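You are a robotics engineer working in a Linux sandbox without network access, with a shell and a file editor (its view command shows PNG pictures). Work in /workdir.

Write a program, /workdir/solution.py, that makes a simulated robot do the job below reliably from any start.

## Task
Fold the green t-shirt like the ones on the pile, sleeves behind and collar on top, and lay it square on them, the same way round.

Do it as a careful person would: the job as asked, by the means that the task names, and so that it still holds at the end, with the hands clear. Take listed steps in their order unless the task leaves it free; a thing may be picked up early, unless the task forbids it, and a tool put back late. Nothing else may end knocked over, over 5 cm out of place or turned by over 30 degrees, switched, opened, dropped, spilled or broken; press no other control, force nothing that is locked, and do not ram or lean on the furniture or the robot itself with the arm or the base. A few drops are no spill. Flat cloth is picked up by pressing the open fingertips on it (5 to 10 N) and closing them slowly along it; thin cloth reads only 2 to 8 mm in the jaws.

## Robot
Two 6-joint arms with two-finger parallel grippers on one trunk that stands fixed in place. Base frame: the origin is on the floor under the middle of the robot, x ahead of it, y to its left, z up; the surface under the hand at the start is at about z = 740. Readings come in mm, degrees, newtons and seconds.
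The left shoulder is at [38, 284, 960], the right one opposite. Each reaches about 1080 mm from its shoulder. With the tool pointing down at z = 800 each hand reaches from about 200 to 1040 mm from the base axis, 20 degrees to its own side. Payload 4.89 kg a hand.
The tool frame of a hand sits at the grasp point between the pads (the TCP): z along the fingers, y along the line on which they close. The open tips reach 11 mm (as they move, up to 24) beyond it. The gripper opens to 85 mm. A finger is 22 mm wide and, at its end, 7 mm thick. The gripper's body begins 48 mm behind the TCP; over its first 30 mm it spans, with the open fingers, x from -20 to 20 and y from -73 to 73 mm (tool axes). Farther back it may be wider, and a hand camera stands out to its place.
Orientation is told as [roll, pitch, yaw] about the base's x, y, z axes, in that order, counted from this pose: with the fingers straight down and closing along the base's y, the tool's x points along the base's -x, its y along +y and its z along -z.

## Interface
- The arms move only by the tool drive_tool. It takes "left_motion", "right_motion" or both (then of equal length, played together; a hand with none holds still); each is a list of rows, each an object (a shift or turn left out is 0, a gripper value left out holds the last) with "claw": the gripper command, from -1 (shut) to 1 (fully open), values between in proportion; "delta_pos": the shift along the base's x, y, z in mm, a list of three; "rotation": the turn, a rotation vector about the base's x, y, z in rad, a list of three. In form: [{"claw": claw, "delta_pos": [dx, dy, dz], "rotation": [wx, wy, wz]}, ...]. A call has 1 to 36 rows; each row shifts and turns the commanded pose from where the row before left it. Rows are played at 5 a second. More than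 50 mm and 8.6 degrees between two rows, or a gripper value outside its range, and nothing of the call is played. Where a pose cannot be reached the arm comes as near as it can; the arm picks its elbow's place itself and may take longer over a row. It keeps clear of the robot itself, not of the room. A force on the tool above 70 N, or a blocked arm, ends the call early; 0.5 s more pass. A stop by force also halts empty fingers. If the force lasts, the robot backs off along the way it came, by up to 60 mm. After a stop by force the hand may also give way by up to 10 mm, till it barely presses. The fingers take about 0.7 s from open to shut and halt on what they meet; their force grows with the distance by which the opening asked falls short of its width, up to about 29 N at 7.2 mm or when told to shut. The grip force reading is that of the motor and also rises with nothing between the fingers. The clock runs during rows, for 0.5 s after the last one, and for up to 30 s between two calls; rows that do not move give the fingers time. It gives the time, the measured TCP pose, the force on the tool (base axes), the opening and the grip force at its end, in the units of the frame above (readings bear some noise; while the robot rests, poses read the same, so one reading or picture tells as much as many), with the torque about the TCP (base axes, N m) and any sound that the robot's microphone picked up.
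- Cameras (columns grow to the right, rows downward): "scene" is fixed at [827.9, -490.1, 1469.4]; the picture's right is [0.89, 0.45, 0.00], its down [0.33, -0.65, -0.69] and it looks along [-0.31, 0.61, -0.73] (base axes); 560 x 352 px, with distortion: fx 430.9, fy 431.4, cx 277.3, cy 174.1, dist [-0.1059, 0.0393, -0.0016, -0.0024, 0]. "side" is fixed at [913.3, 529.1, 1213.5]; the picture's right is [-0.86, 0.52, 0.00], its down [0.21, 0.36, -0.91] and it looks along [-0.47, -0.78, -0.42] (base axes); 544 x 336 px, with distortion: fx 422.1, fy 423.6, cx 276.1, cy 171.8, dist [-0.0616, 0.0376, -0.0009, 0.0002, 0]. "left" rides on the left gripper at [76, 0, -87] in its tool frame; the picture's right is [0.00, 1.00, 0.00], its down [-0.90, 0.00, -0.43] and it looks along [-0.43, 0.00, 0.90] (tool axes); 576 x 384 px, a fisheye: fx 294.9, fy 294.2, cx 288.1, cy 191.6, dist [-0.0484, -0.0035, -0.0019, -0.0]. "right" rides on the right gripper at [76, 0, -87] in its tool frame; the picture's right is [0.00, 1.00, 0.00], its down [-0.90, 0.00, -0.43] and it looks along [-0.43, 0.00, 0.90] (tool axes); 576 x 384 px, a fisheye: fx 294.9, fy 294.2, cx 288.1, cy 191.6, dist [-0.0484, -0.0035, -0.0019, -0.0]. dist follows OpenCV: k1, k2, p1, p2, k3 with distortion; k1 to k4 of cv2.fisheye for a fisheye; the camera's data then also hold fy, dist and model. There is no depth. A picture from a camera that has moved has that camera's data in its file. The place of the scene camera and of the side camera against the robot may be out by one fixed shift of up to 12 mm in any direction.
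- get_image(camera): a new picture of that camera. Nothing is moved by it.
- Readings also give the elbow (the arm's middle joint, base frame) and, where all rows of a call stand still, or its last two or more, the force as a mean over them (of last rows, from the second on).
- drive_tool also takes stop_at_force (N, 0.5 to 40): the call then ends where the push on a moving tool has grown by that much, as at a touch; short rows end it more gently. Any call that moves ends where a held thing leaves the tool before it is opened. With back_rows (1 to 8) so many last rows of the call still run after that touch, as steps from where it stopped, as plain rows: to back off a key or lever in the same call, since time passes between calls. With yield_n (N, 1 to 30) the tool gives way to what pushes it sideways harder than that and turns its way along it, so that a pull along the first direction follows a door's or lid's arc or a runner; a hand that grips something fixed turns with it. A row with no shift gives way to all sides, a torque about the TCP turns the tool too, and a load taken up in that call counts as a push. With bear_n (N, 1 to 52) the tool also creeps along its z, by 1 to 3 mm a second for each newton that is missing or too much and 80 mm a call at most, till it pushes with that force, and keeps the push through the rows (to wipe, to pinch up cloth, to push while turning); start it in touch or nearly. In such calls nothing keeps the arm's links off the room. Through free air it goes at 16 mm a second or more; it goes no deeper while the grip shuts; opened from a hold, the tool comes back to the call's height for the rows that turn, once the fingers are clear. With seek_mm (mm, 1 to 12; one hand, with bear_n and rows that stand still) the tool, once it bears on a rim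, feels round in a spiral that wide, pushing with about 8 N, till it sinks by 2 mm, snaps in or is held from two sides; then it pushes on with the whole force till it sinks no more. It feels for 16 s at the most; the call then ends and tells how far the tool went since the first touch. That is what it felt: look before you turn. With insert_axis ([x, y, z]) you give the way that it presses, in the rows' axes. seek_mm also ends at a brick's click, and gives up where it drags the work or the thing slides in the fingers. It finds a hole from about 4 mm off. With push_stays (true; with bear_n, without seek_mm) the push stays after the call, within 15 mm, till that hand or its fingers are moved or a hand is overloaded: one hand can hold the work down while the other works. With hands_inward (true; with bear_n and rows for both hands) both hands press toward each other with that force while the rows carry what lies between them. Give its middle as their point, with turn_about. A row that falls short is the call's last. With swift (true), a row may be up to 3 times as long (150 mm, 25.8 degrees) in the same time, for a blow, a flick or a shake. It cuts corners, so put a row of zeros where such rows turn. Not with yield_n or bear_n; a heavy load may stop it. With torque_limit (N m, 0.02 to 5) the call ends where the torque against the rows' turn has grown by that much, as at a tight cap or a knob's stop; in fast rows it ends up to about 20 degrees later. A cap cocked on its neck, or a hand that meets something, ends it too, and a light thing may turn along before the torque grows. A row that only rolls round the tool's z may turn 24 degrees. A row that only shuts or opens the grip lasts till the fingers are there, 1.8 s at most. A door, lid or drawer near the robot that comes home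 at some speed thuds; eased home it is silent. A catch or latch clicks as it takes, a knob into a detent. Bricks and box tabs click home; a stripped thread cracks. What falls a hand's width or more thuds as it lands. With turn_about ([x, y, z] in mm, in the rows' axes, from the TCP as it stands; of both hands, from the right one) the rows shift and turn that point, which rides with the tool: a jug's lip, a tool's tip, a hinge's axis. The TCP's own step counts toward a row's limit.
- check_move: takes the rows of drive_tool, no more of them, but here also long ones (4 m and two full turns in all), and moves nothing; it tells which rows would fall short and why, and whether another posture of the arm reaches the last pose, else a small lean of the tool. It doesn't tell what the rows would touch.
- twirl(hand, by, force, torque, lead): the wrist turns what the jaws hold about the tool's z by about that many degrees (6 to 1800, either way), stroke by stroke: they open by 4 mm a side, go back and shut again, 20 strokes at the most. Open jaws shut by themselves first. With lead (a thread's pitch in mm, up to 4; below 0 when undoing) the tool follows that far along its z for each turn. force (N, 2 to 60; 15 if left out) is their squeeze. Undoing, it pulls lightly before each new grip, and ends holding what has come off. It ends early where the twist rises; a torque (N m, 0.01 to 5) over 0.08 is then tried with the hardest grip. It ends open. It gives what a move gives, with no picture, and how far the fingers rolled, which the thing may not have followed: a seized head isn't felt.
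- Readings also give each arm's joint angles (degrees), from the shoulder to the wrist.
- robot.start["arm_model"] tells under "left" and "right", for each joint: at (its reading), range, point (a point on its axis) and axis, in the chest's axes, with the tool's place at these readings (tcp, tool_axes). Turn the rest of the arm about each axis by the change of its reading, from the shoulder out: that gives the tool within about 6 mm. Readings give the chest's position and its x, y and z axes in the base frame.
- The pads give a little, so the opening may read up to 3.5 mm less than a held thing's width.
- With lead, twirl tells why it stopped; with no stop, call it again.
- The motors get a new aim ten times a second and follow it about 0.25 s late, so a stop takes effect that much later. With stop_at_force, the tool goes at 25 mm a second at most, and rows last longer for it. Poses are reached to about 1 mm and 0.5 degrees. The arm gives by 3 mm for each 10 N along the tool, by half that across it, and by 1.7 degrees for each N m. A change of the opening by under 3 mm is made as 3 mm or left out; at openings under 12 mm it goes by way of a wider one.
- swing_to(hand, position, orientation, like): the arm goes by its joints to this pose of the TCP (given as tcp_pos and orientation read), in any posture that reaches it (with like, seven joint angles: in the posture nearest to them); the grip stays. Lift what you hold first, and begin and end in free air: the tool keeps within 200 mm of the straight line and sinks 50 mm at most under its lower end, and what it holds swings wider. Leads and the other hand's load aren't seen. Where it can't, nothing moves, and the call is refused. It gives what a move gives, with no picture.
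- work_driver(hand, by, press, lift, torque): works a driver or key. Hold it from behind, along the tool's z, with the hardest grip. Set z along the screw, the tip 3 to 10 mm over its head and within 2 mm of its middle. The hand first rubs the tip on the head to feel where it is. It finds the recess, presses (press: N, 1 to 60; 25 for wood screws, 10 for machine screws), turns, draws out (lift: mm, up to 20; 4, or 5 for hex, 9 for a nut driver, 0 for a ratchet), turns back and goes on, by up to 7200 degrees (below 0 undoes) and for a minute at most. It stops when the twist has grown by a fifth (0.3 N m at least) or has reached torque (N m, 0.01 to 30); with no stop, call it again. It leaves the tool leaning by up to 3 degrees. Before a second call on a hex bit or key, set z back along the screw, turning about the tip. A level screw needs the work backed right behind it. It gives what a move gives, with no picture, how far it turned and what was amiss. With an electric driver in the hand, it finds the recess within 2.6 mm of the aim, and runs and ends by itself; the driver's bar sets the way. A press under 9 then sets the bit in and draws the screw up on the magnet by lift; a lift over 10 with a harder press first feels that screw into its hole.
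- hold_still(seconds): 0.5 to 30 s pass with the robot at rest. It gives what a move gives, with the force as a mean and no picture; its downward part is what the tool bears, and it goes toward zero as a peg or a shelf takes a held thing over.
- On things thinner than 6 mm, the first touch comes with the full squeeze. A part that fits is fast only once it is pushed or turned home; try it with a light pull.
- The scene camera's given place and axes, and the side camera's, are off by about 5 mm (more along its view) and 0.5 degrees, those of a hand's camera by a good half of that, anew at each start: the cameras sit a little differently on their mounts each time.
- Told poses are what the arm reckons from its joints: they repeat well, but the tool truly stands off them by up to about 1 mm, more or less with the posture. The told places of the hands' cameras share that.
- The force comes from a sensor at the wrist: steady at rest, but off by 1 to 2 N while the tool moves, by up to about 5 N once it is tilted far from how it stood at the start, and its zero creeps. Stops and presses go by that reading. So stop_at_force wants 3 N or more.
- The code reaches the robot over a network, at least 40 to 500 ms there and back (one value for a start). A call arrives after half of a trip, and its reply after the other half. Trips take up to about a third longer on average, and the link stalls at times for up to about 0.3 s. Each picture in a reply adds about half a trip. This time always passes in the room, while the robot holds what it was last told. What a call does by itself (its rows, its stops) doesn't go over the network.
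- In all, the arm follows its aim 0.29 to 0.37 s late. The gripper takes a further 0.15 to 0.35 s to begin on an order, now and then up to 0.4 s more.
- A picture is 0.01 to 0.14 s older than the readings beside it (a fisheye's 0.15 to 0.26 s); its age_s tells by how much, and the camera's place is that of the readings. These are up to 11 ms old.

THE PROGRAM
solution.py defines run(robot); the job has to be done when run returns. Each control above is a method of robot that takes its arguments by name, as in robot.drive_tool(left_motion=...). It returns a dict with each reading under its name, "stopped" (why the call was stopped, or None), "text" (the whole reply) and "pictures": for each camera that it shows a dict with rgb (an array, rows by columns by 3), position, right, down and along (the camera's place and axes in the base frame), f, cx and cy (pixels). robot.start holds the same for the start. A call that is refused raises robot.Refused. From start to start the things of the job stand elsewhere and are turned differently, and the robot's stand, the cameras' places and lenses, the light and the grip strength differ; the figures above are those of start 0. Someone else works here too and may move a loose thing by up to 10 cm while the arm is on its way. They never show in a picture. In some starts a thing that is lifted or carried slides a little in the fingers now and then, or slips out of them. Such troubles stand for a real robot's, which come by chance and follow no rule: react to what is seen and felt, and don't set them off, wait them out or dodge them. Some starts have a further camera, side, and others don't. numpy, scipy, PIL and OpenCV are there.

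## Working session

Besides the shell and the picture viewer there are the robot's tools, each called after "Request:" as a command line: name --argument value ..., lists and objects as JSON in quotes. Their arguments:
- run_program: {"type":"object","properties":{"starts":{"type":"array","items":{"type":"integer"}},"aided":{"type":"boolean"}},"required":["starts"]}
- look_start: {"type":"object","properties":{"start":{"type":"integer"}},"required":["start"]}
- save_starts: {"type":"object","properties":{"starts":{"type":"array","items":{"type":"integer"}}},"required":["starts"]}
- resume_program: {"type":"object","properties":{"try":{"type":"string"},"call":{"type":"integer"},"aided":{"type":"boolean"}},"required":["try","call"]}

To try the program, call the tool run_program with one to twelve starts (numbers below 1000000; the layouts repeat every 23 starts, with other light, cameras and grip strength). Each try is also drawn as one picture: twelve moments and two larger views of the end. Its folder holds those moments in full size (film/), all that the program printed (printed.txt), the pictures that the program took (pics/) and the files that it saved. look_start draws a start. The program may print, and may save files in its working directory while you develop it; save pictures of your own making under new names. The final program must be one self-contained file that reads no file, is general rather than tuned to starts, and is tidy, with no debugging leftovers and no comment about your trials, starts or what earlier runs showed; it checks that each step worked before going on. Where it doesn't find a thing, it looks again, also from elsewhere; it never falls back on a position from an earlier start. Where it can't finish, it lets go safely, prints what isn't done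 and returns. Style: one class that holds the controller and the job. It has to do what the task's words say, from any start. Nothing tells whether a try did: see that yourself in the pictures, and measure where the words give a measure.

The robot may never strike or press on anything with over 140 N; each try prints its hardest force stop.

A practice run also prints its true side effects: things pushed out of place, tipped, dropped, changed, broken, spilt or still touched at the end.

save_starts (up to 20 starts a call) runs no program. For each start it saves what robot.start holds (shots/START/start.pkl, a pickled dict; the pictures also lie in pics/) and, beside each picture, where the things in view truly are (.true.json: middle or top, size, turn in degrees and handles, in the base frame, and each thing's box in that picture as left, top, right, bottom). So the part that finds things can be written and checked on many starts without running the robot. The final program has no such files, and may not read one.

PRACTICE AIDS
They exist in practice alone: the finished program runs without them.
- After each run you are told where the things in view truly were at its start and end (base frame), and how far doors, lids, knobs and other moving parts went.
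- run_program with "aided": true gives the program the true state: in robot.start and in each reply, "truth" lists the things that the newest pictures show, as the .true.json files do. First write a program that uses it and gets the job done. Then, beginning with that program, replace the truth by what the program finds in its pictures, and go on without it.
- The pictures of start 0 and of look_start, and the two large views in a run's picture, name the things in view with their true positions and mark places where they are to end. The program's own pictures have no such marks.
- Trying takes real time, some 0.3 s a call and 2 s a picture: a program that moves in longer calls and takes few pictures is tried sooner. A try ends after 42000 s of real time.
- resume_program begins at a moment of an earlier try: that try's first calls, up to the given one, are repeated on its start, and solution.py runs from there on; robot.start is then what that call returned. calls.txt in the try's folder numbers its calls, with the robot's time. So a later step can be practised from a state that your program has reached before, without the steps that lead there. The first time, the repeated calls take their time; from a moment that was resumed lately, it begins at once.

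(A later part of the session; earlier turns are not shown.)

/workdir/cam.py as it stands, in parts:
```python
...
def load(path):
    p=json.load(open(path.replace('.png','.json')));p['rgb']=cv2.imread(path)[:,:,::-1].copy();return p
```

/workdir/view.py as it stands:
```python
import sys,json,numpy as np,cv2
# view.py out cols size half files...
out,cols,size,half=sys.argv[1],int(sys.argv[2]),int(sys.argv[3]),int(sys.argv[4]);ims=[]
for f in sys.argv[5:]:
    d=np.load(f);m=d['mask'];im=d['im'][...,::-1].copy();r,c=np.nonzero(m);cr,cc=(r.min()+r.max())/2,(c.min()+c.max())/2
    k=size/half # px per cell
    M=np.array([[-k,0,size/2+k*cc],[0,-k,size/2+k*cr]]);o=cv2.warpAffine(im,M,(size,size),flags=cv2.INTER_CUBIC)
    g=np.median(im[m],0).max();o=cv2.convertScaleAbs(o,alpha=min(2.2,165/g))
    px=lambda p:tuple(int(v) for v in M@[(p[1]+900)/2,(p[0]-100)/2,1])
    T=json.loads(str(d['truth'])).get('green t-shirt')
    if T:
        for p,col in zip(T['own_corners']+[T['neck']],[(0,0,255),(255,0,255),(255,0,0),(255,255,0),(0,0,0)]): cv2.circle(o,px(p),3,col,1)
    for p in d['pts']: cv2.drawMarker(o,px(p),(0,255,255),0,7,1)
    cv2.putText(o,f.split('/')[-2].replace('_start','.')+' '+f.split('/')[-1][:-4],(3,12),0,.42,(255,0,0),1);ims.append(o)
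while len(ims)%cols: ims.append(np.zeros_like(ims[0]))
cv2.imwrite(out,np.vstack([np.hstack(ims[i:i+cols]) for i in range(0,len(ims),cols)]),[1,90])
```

View /workdir/tmp/a.png

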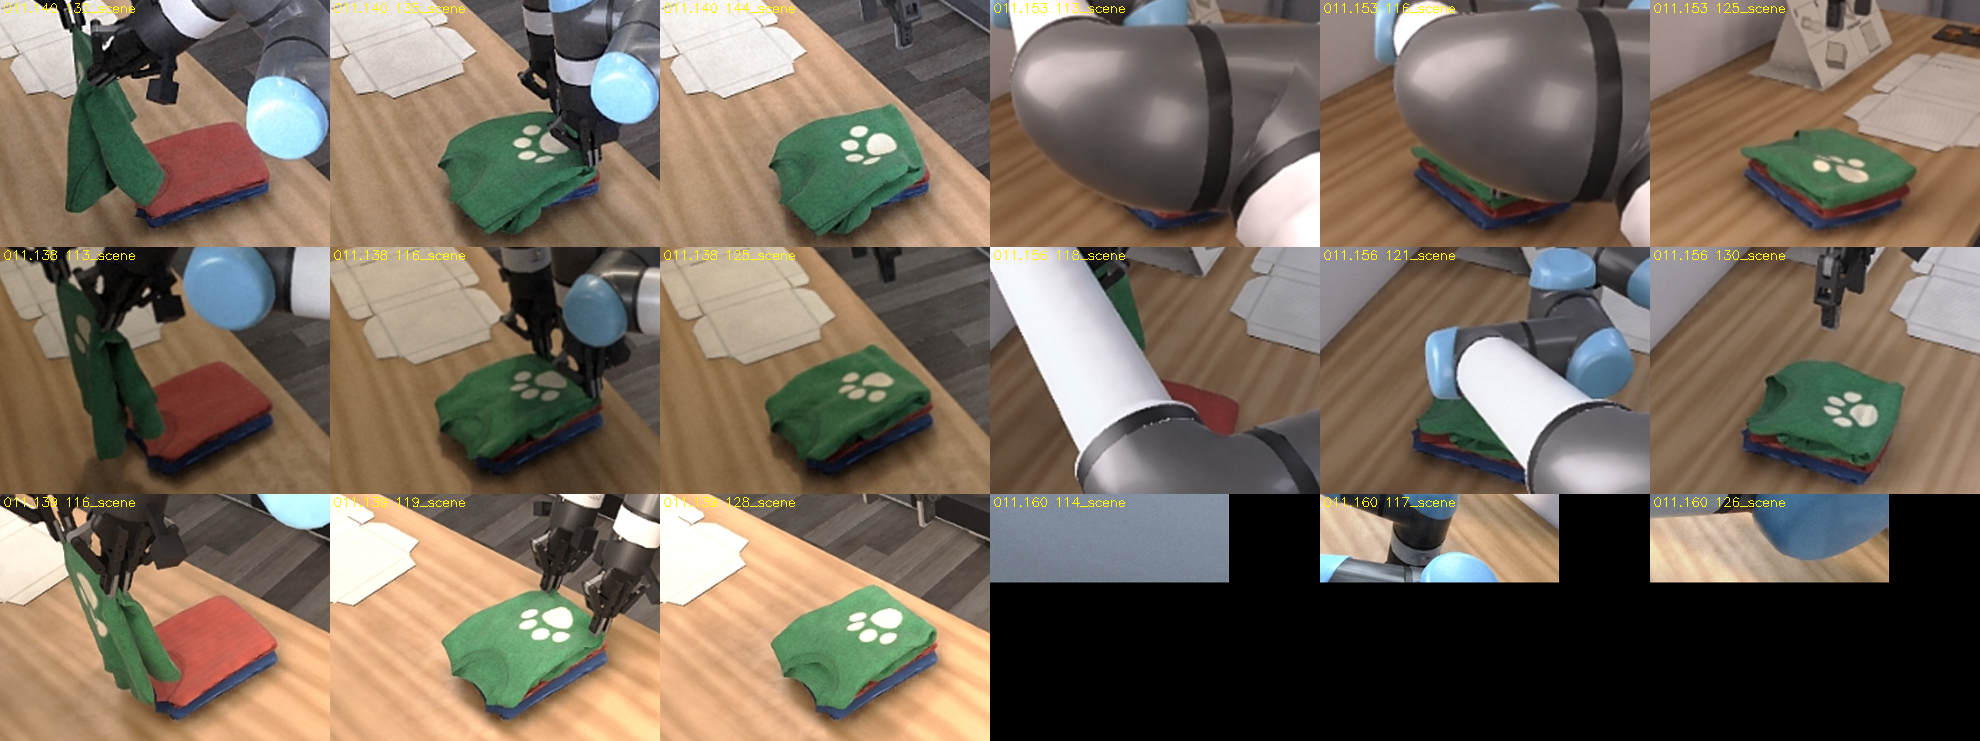

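```bash
cd /workdir; ls runs/011_start140; tail -62 runs/011_start140/calls.txt | head -22 | cut -c1-260; for s in 138 139 140 141 144 149 150 152 153 156 158 160; do echo "== $s $(grep -E 'plan' runs/011_start$s/log.txt | tail -1 | cut -c1-260)"; done; cat runs/011_start152/tb.txt | grep -v '^ ' | head -30; sed -n 782,828p tmp/sol_007.py
```

```text
calls.txt
film
film.png
log.txt
pics
printed.txt
solution.py
v01_u.npz
v02_u.npz
v03_flat.npz
v04_side.npz
v05_strip.npz
v06_packet.npz
v07_done.npz
90 182.4 s get_image
91 185.7 s drive_tool
92 186.1 s get_image
93 188.2 s drive_tool
94 188.5 s get_image
95 192.5 s drive_tool
96 192.8 s get_image
97 193.3 s get_image
98 203.1 s drive_tool
99 203.4 s get_image
100 204.3 s get_image
101 206.6 s drive_tool
102 209.8 s drive_tool
103 213.7 s drive_tool
104 219.2 s drive_tool
105 219.5 s get_image
106 220.0 s get_image
107 224.2 s drive_tool
108 224.6 s get_image
109 225.0 s get_image
110 226.9 s drive_tool
111 228.7 s drive_tool
== 138 [148s w3322] plan {'left': [[701, 58, 740, -91, 0, 0], [730, -335, 966, -83, -23, 23], [517, -363, 791, -83, 0, 0]], 'right': [[697, -92, 740, 89, 0, 0], [749, -488, 966, 97, 0, 0], [537, -515, 791, 97, 0, 0]]}
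== 139 [167s w3620] plan {'left': [[642, 121, 740, -88, 0, 0], [713, -269, 962, -103, -16, 16], [509, -221, 791, -103, -29, 7]], 'right': [[647, -20, 740, 92, 0, 0], [679, -410, 962, 77, 0, 0], [475, -361, 791, 77, -29, 7]]}
== 140 [192s w3779] plan {'left': [[697, 65, 740, -90, 0, 0], [763, -372, 972, -101, -30, 30], [553, -330, 797, -101, 0, 0]], 'right': [[697, -80, 740, 90, 0, 0], [734, -518, 972, 79, 0, 0], [524, -476, 797, 79, 0, 0]]}
== 141 [152s w3248] plan {'left': [[747, 268, 740, -83, 0, 0], [912, -34, 967, -82, -16, 16], [704, -62, 796, -82, 0, 0]], 'right': [[765, 127, 740, 97, 0, 0], [932, -179, 967, 98, -12, 0], [724, -207, 796, 98, 0, 0]]}
== 144 [167s w3406] plan {'left': [[748, 62, 740, -86, 0, 0], [831, -308, 968, -59, -30, 30], [649, -419, 793, -59, -23, 23]], 'right': [[759, -92, 740, 94, 0, 0], [913, -443, 968, 121, 0, 0], [731, -554, 793, 121, 0, 0]]}
== 149 [158s w3659] plan {'left': [[561, 78, 740, -89, 0, 0], [502, -290, 959, -103, 0, 0], [303, -246, 795, -103, 0, 0]], 'right': [[564, -70, 740, 91, 0, 0], [468, -439, 959, 77, 0, 0], [270, -395, 795, 77, 16, -16]]}
== 150 [246s w4856] plan {'left': [[773, 99, 740, 84, 1, 10], [852, -268, 971, 68, -30, 30], [659, -189, 800, 68, 0, 12]], 'right': [[756, -60, 740, 84, 0, 0], [790, -420, 971, 68, 0, 0], [596, -341, 800, 68, 0, 0]]}
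== 152 [144s w3321] plan {'left': [[567, 51, 740, -89, 0, 0], [550, -432, 972, -66, 0, 33], [356, -520, 799, -66, -16, 16]], 'right': [[569, -86, 740, -89, 0, -20], [608, -560, 972, -66, 0, 0], [414, -647, 799, -66, -27, -12]]}
== 153 [140s w3128] plan {'left': [[563, 71, 740, -87, 0, 0], [626, -477, 974, -116, -37, 37], [434, -382, 799, -116, 0, 0]], 'right': [[570, -80, 740, 93, 0, 0], [558, -615, 974, 64, 0, 0], [366, -521, 799, 64, 0, 0]]}
== 156 [148s w3489] plan {'left': [[557, 46, 740, -87, 0, 0], [638, -286, 955, -86, -8, 8], [437, -300, 793, -86, 0, 0]], 'right': [[564, -101, 740, 93, 0, 0], [648, -437, 955, 94, 0, 0], [447, -451, 793, 94, 0, 0]]}
== 158 [161s w3447] plan {'left': [[573, 400, 740, -88, 0, 0], [683, 122, 973, -74, 0, 0], [478, 65, 800, -74, 0, 0]], 'right': [[578, 250, 740, 92, 0, 0], [724, -26, 973, 106, 0, 0], [520, -83, 800, 106, 0, 0]]}
== 160 [142s w3269] plan {'left': [[574, 56, 740, -85, 0, 0], [628, -489, 977, -120, -37, 37], [438, -377, 795, -120, 0, 0]], 'right': [[585, -85, 740, 95, 0, 0], [554, -615, 977, 60, 0, 0], [364, -502, 795, 60, 0, 0]]}
[171] Traceback (most recent call last):
<run_path>.Setback: a hand did not get where it was sent
t: 171.1
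left_tcp_pos: [414.3, -484.7, 857.7]
left_orientation: [7.7, -20.7, -66.9]
left_wrist_force: [0.7, -0.6, -0.1]
left_ft_torque: [-0.04, 0.1, -0.05]
left_finger_gap: 5.3
left_grasp_force: 21.4
left_joint angles: [62.2, 69.5, 0.0, 29.7, 120.4, 96.0, -4.5]
left_elbow: [240.0, 65.1, 1109.0]
left hand out of reach, approached as far as the arm can: row 12 (row 12: the arm would meet the other arm; short by 20.0 mm and 0.0 degrees)
right_tcp_pos: [459.5, -626.9, 850.1]
right_orientation: [22.5, 0.0, -65.6]
right_wrist_force: [-1.0, 0.1, 1.4]
right_ft_torque: [0.11, -0.01, 0.0]
right_finger_gap: 4.8
right_grasp_force: 21.6
right_joint angles: [-57.5, 5.8, 0.0, 137.7, 146.9, 67.7, 8.8]
right_elbow: [89.0, -451.9, 1383.0]
right hand out of reach, approached as far as the arm can: row 12 (row 12: the arm would meet the other arm; short by 10.0 mm and 1.0 degrees)
left joints allow a turn about the tool's z of: [0.0, -180.0]
right joints allow a turn about the tool's z of: [160.0, -180.0]
chest position: [0.0, -0.1, 960.0]
chest axes: [[1.0, -0.0001, 0.0], [0.0001, 1.0, 0.0], [0.0, 0.0, 1.0]]
    def lay_on_pile(self, frame, size):
        """Takes the folded shirt by the corners of one edge and draws it onto the pile."""
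        depth, breadth = size if self.EDGE % 180 == 0 else size[::-1]
        edge = np.r_[frame[:2], frame[2] + self.EDGE]
        turn = wrap(self.pile[2] - frame[2] - 180 * self.FLIP)
        goal = np.r_[self.pile[:2], self.pile[2] + self.EDGE]
        reach = depth / 2 - self.INSET3 - self.OPEN3 / 2
        start, end = to_base(edge, reach), to_base(goal, reach + self.SHORT)
        length, top = reach + depth / 2, self.pile_top
        diagonal = corners_of(self.pile, self.pile_size)[1] - self.pile[:2]
        for short in range(0, 200, 20):
            offset = -short * diagonal / np.linalg.norm(diagonal)

            def before(run):
                return end + offset - run * unit(goal[2])

            if self.HANG:
                stops = [(start - 30 * unit(edge[2]), TABLE + 90, 0), (start - 110 * unit(edge[2]), top + length + 35, 0),
                         (before(length + 25), top + length + 35, turn), (before(length + 15), top + length - 10, turn),
                         (before(0.7 * length), top + 0.55 * length, turn), (before(0.35 * length), top + 0.25 * length, turn)]
            else:
                stops = [(start + 0.04 * (end - start), TABLE + 30, 0), (start + 0.2 * (before(100) - start), top + 30, 0.15 * turn),
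                         (before(100), top + 36, turn)]
            stops += [(before(15), top + 20, turn), (before(0), top + 14, turn)]
            grips = []
            for across in [0.0] if self.ONE else np.array([1, -1]) * (breadth / 2 - 26):
                track = [[*to_base(edge, depth / 2 - self.INSET3, across), TABLE, 0, 0, 0]]
                track += [[*(middle + across * unit(edge[2] + 90 + yaw)), z, yaw, 0, 0] for middle, z, yaw in stops]
                grips.append((edge[2], track))
            orders = [("right",)] if self.ONE else [HANDS, HANDS[::-1]]
            plan = self.plan_grips([(0, dict(zip(order, grips))) for order in orders], self.LIMIT + 0.1 * short)
            if plan is not None:
                break
        else:
            raise Setback("the pile is out of reach")
        self.note(f"carry short {short} ends " + str({hand: track[-1].round().tolist() for hand, track in plan.items()}))
        self.pinch(plan, {hand: -unit(edge[2]) for hand in plan}, self.OPEN3, 16)
        self.move({hand: track[1:4] for hand, track in plan.items()}, step=self.SLOW, rest=2 * self.HANG)
        self.before_release([])
        self.move({hand: track[4:] for hand, track in plan.items()}, step=self.SLOW, rest=1)
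        self.check_grips()
        if short:
            self.let_go(["left"], 32.0)
            self.move({"right": [plan["right"][-1] - [*offset, 0, 0, 0, 0]]}, step=18, rest=1)
        self.let_go(list(self.gripping), 32.0)
```

```bash
cd /workdir; for s in 138 139 140 141 144 149 150 152 153 156 158 160; do echo "== $s $(grep -E 'plan' runs/011_start$s/log.txt | tail -2 | head -1 | cut -c12-260 | tr -d "'")"; done; grep -E "nofit|hem |lay |fit " runs/011_start150/log.txt | cut -c1-150; python3 view.py tmp/a.png 6 300 260 $(for s in 138 139 140 141 144 149 150 152 153 156 158 160; do ls runs/011_start$s/v*strip.npz | tail -1; done) runs/011_start150/v0[1-6]*.npz
```

```text
== 138 ] plan {right: [[897, -66, 740, 91, 0, 0], [646, -67, 875, 91, -29, -1], [527, -69, 766, 91, -45, -1]], left: [[903, 65, 740, -89, 0, 0], [641, 57, 881, -89, -29, -1], [516, 55, 766, -89, -45, -1]]}
== 139 ] plan {right: [[851, -6, 740, 91, 0, -10], [596, -6, 877, 91, -33, 0], [474, -8, 766, 91, -45, -1]], left: [[853, 112, 740, -89, 0, 0], [594, 106, 879, -89, -22, 0], [470, 104, 766, -89, -33, 0]]}
== 140 ] plan {right: [[907, -72, 740, 90, 0, 0], [643, -69, 881, 90, -22, 0], [518, -69, 766, 90, -33, 0]], left: [[911, 52, 740, -90, 0, 10], [642, 49, 884, -90, -29, 0], [513, 49, 766, -90, -45, 0]]}
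== 141 ] plan {left: [[959, 216, 740, -84, -1, 10], [704, 189, 875, -84, -29, -3], [585, 176, 766, -84, -45, -5]]}
== 144 ] plan {right: [[955, -73, 740, 71, -6, -19], [702, -75, 876, 71, -29, -1], [582, -78, 766, 71, -45, -1]], left: [[957, 49, 740, -69, -7, 19], [698, 41, 879, -69, -22, 0], [575, 38, 766, -69, -43, 0]]}
== 149 ] plan {right: [[769, -62, 740, 70, -3, -9], [514, -59, 877, 70, -29, 0], [392, -59, 766, 70, -45, 0]], left: [[775, 64, 740, -70, -3, 9], [512, 61, 881, -70, -29, 0], [386, 61, 766, -70, -45, 0]]}
== 150 ] plan {right: [[972, -64, 740, 64, -9, -18], [702, -35, 885, 64, -22, 0], [573, -22, 766, 64, -43, 0]], left: [[947, 54, 740, -76, -5, 19], [725, 73, 861, -76, -29, 3], [621, 83, 766, -76, -45, 4]]}
== 152 ] plan {right: [[765, -84, 740, 89, 0, 0], [517, -77, 874, 89, -29, 1], [399, -75, 766, 89, -45, 1]], left: [[773, 45, 740, -91, 0, 0], [517, 47, 877, -91, -29, 1], [396, 49, 766, -91, -45, 1]]}
== 153 ] plan {right: [[772, -70, 740, 90, 0, 0], [512, -69, 877, 90, -22, 0], [390, -69, 766, 90, -33, 0]], left: [[778, 54, 740, -90, 0, 0], [509, 49, 881, -90, -29, 0], [383, 48, 766, -90, -45, 0]]}
== 156 ] plan {right: [[766, -81, 740, 72, -3, -10], [518, -89, 874, 72, -29, -1], [400, -94, 766, 72, -45, -2]], left: [[773, 48, 740, -68, -4, 9], [508, 34, 882, -68, -29, -1], [382, 28, 766, -68, -45, -2]]}
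== 158 ] plan {right: [[780, 274, 740, 92, 1, -40], [532, 269, 874, 92, -19, -1], [414, 266, 766, 92, -30, -1]], left: [[795, 397, 740, -88, 0, 0], [522, 386, 886, -88, -22, 0], [391, 382, 766, -88, 0, 12]]}
== 160 ] plan {right: [[780, -71, 740, 73, -3, -10], [529, -80, 877, 73, -19, -1], [408, -86, 766, 73, -30, -2]], left: [[779, 63, 740, -67, -4, 9], [520, 47, 881, -67, -19, -1], [395, 40, 766, -67, -30, -2]]}
[14s w54] hem False chord 238
[49s w1188] lay (array([684., 200.,  90.]), False) face_up False
[52s w1205] nofit stage 0 [917.  87. 193.] mis [84. 23. 21.]
[52s w1206] hem True chord 274
[82s w2015] lay (array([941.25093164,   0.        ,   0.        ]), True) face_up False
[85s w2032] nofit stage 0 [955. -13. 179.] mis [ 6. 23. 12.]
[85s w2032] hem False chord 281
[122s w2835] lay (array([684., 200.,  90.]), False) face_up False
[125s w2855] hem True chord 283
[157s w3484] lay (array([941.25093164,   0.        ,   0.        ]), True) face_up True
[161s w3503] fit [978.  -1. 176.] mis [28.  9. 12.]
[186s w4110] fit [974.   7. 176.] mis [26.  2.  7.]
[205s w4501] fit [975.   1. 174.] mis [24.  3.  9.]
```

View /workdir/tmp/a.png

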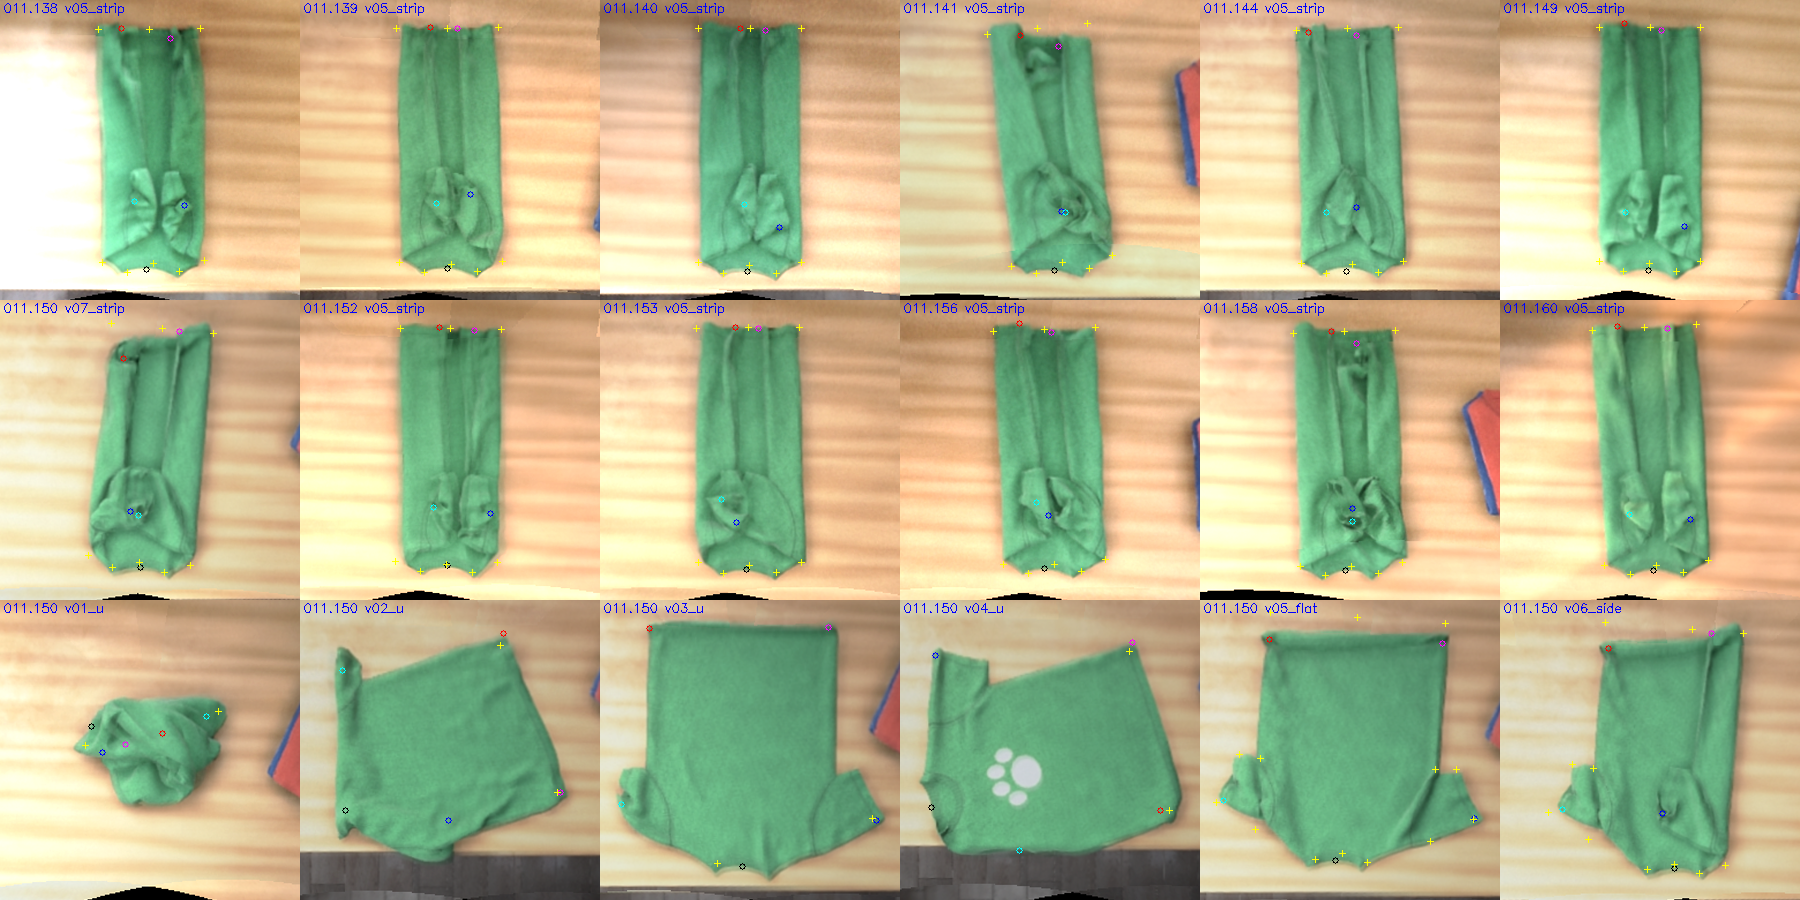

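```bash
cd /workdir; for s in 141 158; do grep -E "plan|fit |pinched" runs/011_start$s/log.txt | tail -n +3 | head -n -4| cut -c1-250 | tr -d "'"; done; grep -A12 "^\[294" runs/011_start150/tb.txt | grep File; python3 view.py tmp/a.png 6 280 260 runs/011_start141/v0[2-4]*.npz runs/011_start158/v0[2-4]*.npz
```

```text
[53s w1173] plan {left: [[556, 144, 740, -14, 0, 0], [582, 303, 1145, -71, 0, 0], [945, 358, 752, -90, 0, 0]], right: [[822, 78, 740, -14, 0, 0], [663, 68, 1145, -71, 0, 0], [945, 62, 752, -90, -33, 0]]}
[64s w1393] pinched l 3.6 z744 r 3.6 z742
[83s w1971] fit [961. 212. 182.] mis [ 5.  6. 11.]
[83s w1971] plan {right: [[652, -14, 740, 4, 0, 0], [642, 140, 821, 4, -2, 26], [638, 208, 756, 4, 0, 12]], left: [[934, 72, 740, 4, -10, -1], [929, 146, 781, 4, -2, 26], [927, 171, 756, 4, -3, 40]]}
[93s w2114] pinched r 2.1 z742 l 3.6 z744
[102s w2328] fit [959. 215. 183.] mis [ 5.  6. 10.]
[102s w2328] plan {right: [[650, 418, 740, 43, -22, -20], [659, 245, 830, 43, 1, -26], [664, 168, 756, 43, 2, -40]], left: [[926, 344, 740, 3, 0, 0], [929, 279, 777, 3, 1, -26], [930, 259, 756, 3, 0, -22]]}
[112s w2468] pinched r 2.1 z748 l 2.4 z743
[124s w2805] fit [971. 218. 186.] mis [18.  2. 11.]
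[57s w1313] plan {left: [[342, 240, 740, -16, 0, 0], [429, 426, 1145, -71, 0, 0], [762, 488, 752, -90, 0, 0]], right: [[610, 164, 740, -16, 0, 0], [509, 185, 1145, -71, 0, 0], [762, 192, 752, -90, -12, 0]]}
[68s w1513] pinched l 5.3 z743 r 2.3 z743
[90s w2102] fit [790. 343. 181.] mis [ 6. 11. 12.]
[90s w2103] plan {right: [[470, 126, 740, 3, 0, 0], [463, 275, 818, 3, 0, 22], [460, 340, 756, 3, 0, 12]], left: [[768, 200, 740, 3, 0, 0], [765, 278, 783, 3, -1, 26], [764, 305, 756, 3, -2, 40]]}
[101s w2258] pinched r 2.3 z743 l 2.1 z743
[110s w2481] fit [791. 342. 182.] mis [ 4. 14.  5.]
[110s w2481] plan {right: [[460, 540, 740, 42, -30, -27], [466, 380, 824, 42, 1, -26], [469, 308, 756, 42, 2, -40]], left: [[760, 486, 740, 2, 0, 0], [764, 403, 785, 2, 1, -26], [765, 373, 756, 2, 2, -40]]}
[121s w2623] pinched r 2.3 z750 l 4.8 z743
[132s w2947] fit [791. 332. 182.] mis [7. 2. 8.]
  File "solution.py", line 1086, in attempt
  File "solution.py", line 972, in restore_pile
  File "solution.py", line 1143, in slide_pile
  File "solution.py", line 929, in slide_pile
```

View /workdir/tmp/a.png

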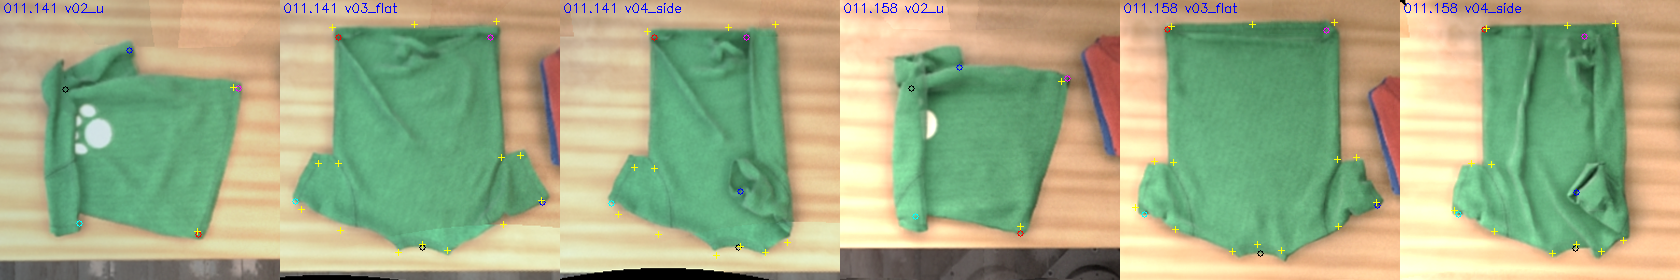

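```bash
cd /workdir; python3 - <<'E'
import json,glob,numpy as np
for s in (138,139,140,141,144,149,150,152,153,156,158,160):
    d=np.load(glob.glob(f'runs/011_start{s}/v*done.npz')[0]);T=json.loads(str(d['truth']));g=T['green t-shirt'];r=T['folded red t-shirt']
    if s==138: print(g);print(r);print(json.load(open(sorted(glob.glob(f'runs/011_start{s}/pics/*right.json'))[-1])))
    a=np.radians(r['yaw']+90);R=np.array([[np.cos(a),np.sin(a)],[-np.sin(a),np.cos(a)]]);f=lambda p:np.r_[R@(np.array(p[:2])-r['centre'][:2]),p[2]].round().astype(int).tolist()
    print(s,'c',f(g['centre']),'size',g.get('size'),'top',g['top_z'],'hem',[f(p) for p in g['own_corners'][:2]],'neck',f(g['neck']),'pile err',(R@(d['pile'][:2]-r['centre'][:2])).round(),round(d['pile'][2]-r['yaw']-90,1))
E
```

```text
{'name': 'green t-shirt', 'centre': [619.0, -426.0, 794.0], 'corners': [[516.0, -344.0, 791.0], [531.0, -527.0, 795.0], [744.0, -494.0, 783.0], [719.0, -316.0, 791.0]], 'top_z': 818.0, 'own_corners': [[689.0, -335.0, 788.0], [685.0, -524.0, 774.0], [675.0, -481.0, 789.0], [640.0, -368.0, 793.0]], 'lies_open': 0.31, 'neck': [737.0, -398.0, 774.0]}
{'name': 'folded red t-shirt', 'centre': [620.0, -420.0, 771.0], 'size': [189.0, 229.0, 21.0], 'yaw': -83.0, 'tilt': 0, 'foot_top_z': [761.0, 782.0]}
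{'position': [502.9, -336.8, 1140.8], 'right': [0.0024, 1.0, 0.0018], 'down': [0.9024, -0.0029, 0.431], 'along': [0.431, 0.0006, -0.9024], 'f': 294.9, 'cx': 288.1, 'cy': 191.6, 'fy': 294.2, 'dist': [-0.0484, -0.0035, -0.0019, -0.0], 'model': 'fisheye', 'age_s': 0.181}
138 c [-2, -6, 794] size None top 818.0 hem [[79, 76, 788], [52, -111, 774]] neck [119, 8, 774] pile err [-3. -7.] 0.3
139 c [-4, 2, 797] size None top 819.0 hem [[56, 44, 789], [69, -67, 792]] neck [110, 20, 783] pile err [-2. -3.] 0.6
140 c [1, 5, 793] size None top 818.0 hem [[53, 101, 741], [57, -80, 785]] neck [119, -8, 779] pile err [-4. -4.] 0.7
141 c [0, -3, 797] size None top 825.0 hem [[77, 96, 772], [26, -79, 793]] neck [122, -16, 779] pile err [-2. -4.] 0.8
144 c [-7, 0, 796] size None top 818.0 hem [[49, 86, 801], [65, -88, 784]] neck [109, 20, 783] pile err [-1. -8.] 0.3
149 c [-8, 0, 795] size None top 815.0 hem [[72, 81, 789], [60, -60, 789]] neck [108, -3, 783] pile err [-3. -2.] 0.5
150 c [-4, -10, 788] size None top 813.0 hem [[65, 94, 782], [62, -135, 744]] neck [116, 27, 783] pile err [-7. -5.] 0.7
152 c [35, -2, 796] size None top 831.0 hem [[100, 43, 787], [76, -95, 781]] neck [131, 5, 744] pile err [-5.  2.] 1.4
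153 c [-4, -7, 791] size None top 814.0 hem [[62, 55, 794], [66, -114, 745]] neck [117, 13, 783] pile err [-4. -5.] 0.8
156 c [-16, 1, 797] size None top 823.0 hem [[45, 61, 793], [40, -38, 800]] neck [97, 12, 783] pile err [-5. -3.] 0.9
158 c [-4, 11, 794] size None top 823.0 hem [[58, 114, 742], [36, -72, 786]] neck [119, -2, 780] pile err [-4. -5.] 0.6
160 c [-2, -1, 794] size None top 817.0 hem [[64, 44, 798], [61, -75, 785]] neck [119, 13, 773] pile err [-1. -0.] 0.5
```

```bash
cd /workdir; cat > t5.py <<'E'
import json,glob,sys,re,numpy as np
# t5.py glob : true corners of the green shirt in the pile's frame
for F in sorted(glob.glob(sys.argv[1])):
    d=np.load(F);T=json.loads(str(d['truth']));g=T.get('green t-shirt');r=T.get('folded red t-shirt')
    if not g or not r: continue
    a=np.radians(r['yaw']+90);R=np.array([[np.cos(a),np.sin(a)],[-np.sin(a),np.cos(a)]]);f=lambda p:np.r_[R@(np.array(p[:2])-r['centre'][:2]),p[2]].round().astype(int).tolist()
    C=sorted(map(f,g['corners']),key=lambda p:(p[0]>0,p[1]>0))
    print(F[5:].replace('_start','.')[:-9],'cor',' '.join('%d,%d,%d'%tuple(c) for c in C),'top',int(g['top_z']),'hem',' '.join('%d,%d,%d'%tuple(f(p)) for p in g['own_corners'][:2]),'neck %d,%d,%d'%tuple(f(g['neck'])))
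E
python3 t5.py 'runs/011*/v*done.npz'
```

```text
011.138/v07 cor -101,-95,795 -94,88,791 114,-89,783 111,91,791 top 818 hem 79,76,788 52,-111,774 neck 119,8,774
011.139/v07 cor -91,-82,797 -103,82,797 115,-84,792 88,100,778 top 819 hem 56,44,789 69,-67,792 neck 110,20,783
011.140/v07 cor -102,-87,805 -93,87,795 102,-101,780 95,127,779 top 818 hem 53,101,741 57,-80,785 neck 119,-8,779
011.141/v07 cor -108,-80,800 -82,80,783 95,-108,778 96,107,794 top 825 hem 77,96,772 26,-79,793 neck 122,-16,779
011.144/v07 cor -95,-88,795 -99,89,790 99,-105,781 96,95,784 top 818 hem 49,86,801 65,-88,784 neck 109,20,783
011.149/v07 cor -101,-88,794 -104,86,801 96,-98,788 68,109,776 top 815 hem 72,81,789 60,-60,789 neck 108,-3,783
011.150/v09 cor -102,-106,789 -107,93,801 103,-133,767 87,111,788 top 813 hem 65,94,782 62,-135,744 neck 116,27,783
011.152/v07 cor -57,-82,794 -56,92,803 138,-102,759 126,87,753 top 831 hem 100,43,787 76,-95,781 neck 131,5,744
011.153/v07 cor -103,-86,797 -112,77,803 92,-124,762 100,96,794 top 814 hem 62,55,794 66,-114,745 neck 117,13,783
011.156/v07 cor -107,-94,798 -102,88,799 88,-92,784 90,86,788 top 823 hem 45,61,793 40,-38,800 neck 97,12,783
011.158/v07 cor -113,-85,811 -91,91,796 87,-104,777 108,121,790 top 823 hem 58,114,742 36,-72,786 neck 119,-2,780
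011.160/v07 cor -99,-88,791 -101,87,799 118,-82,775 109,95,785 top 817 hem 64,44,798 61,-75,785 neck 119,13,773
```

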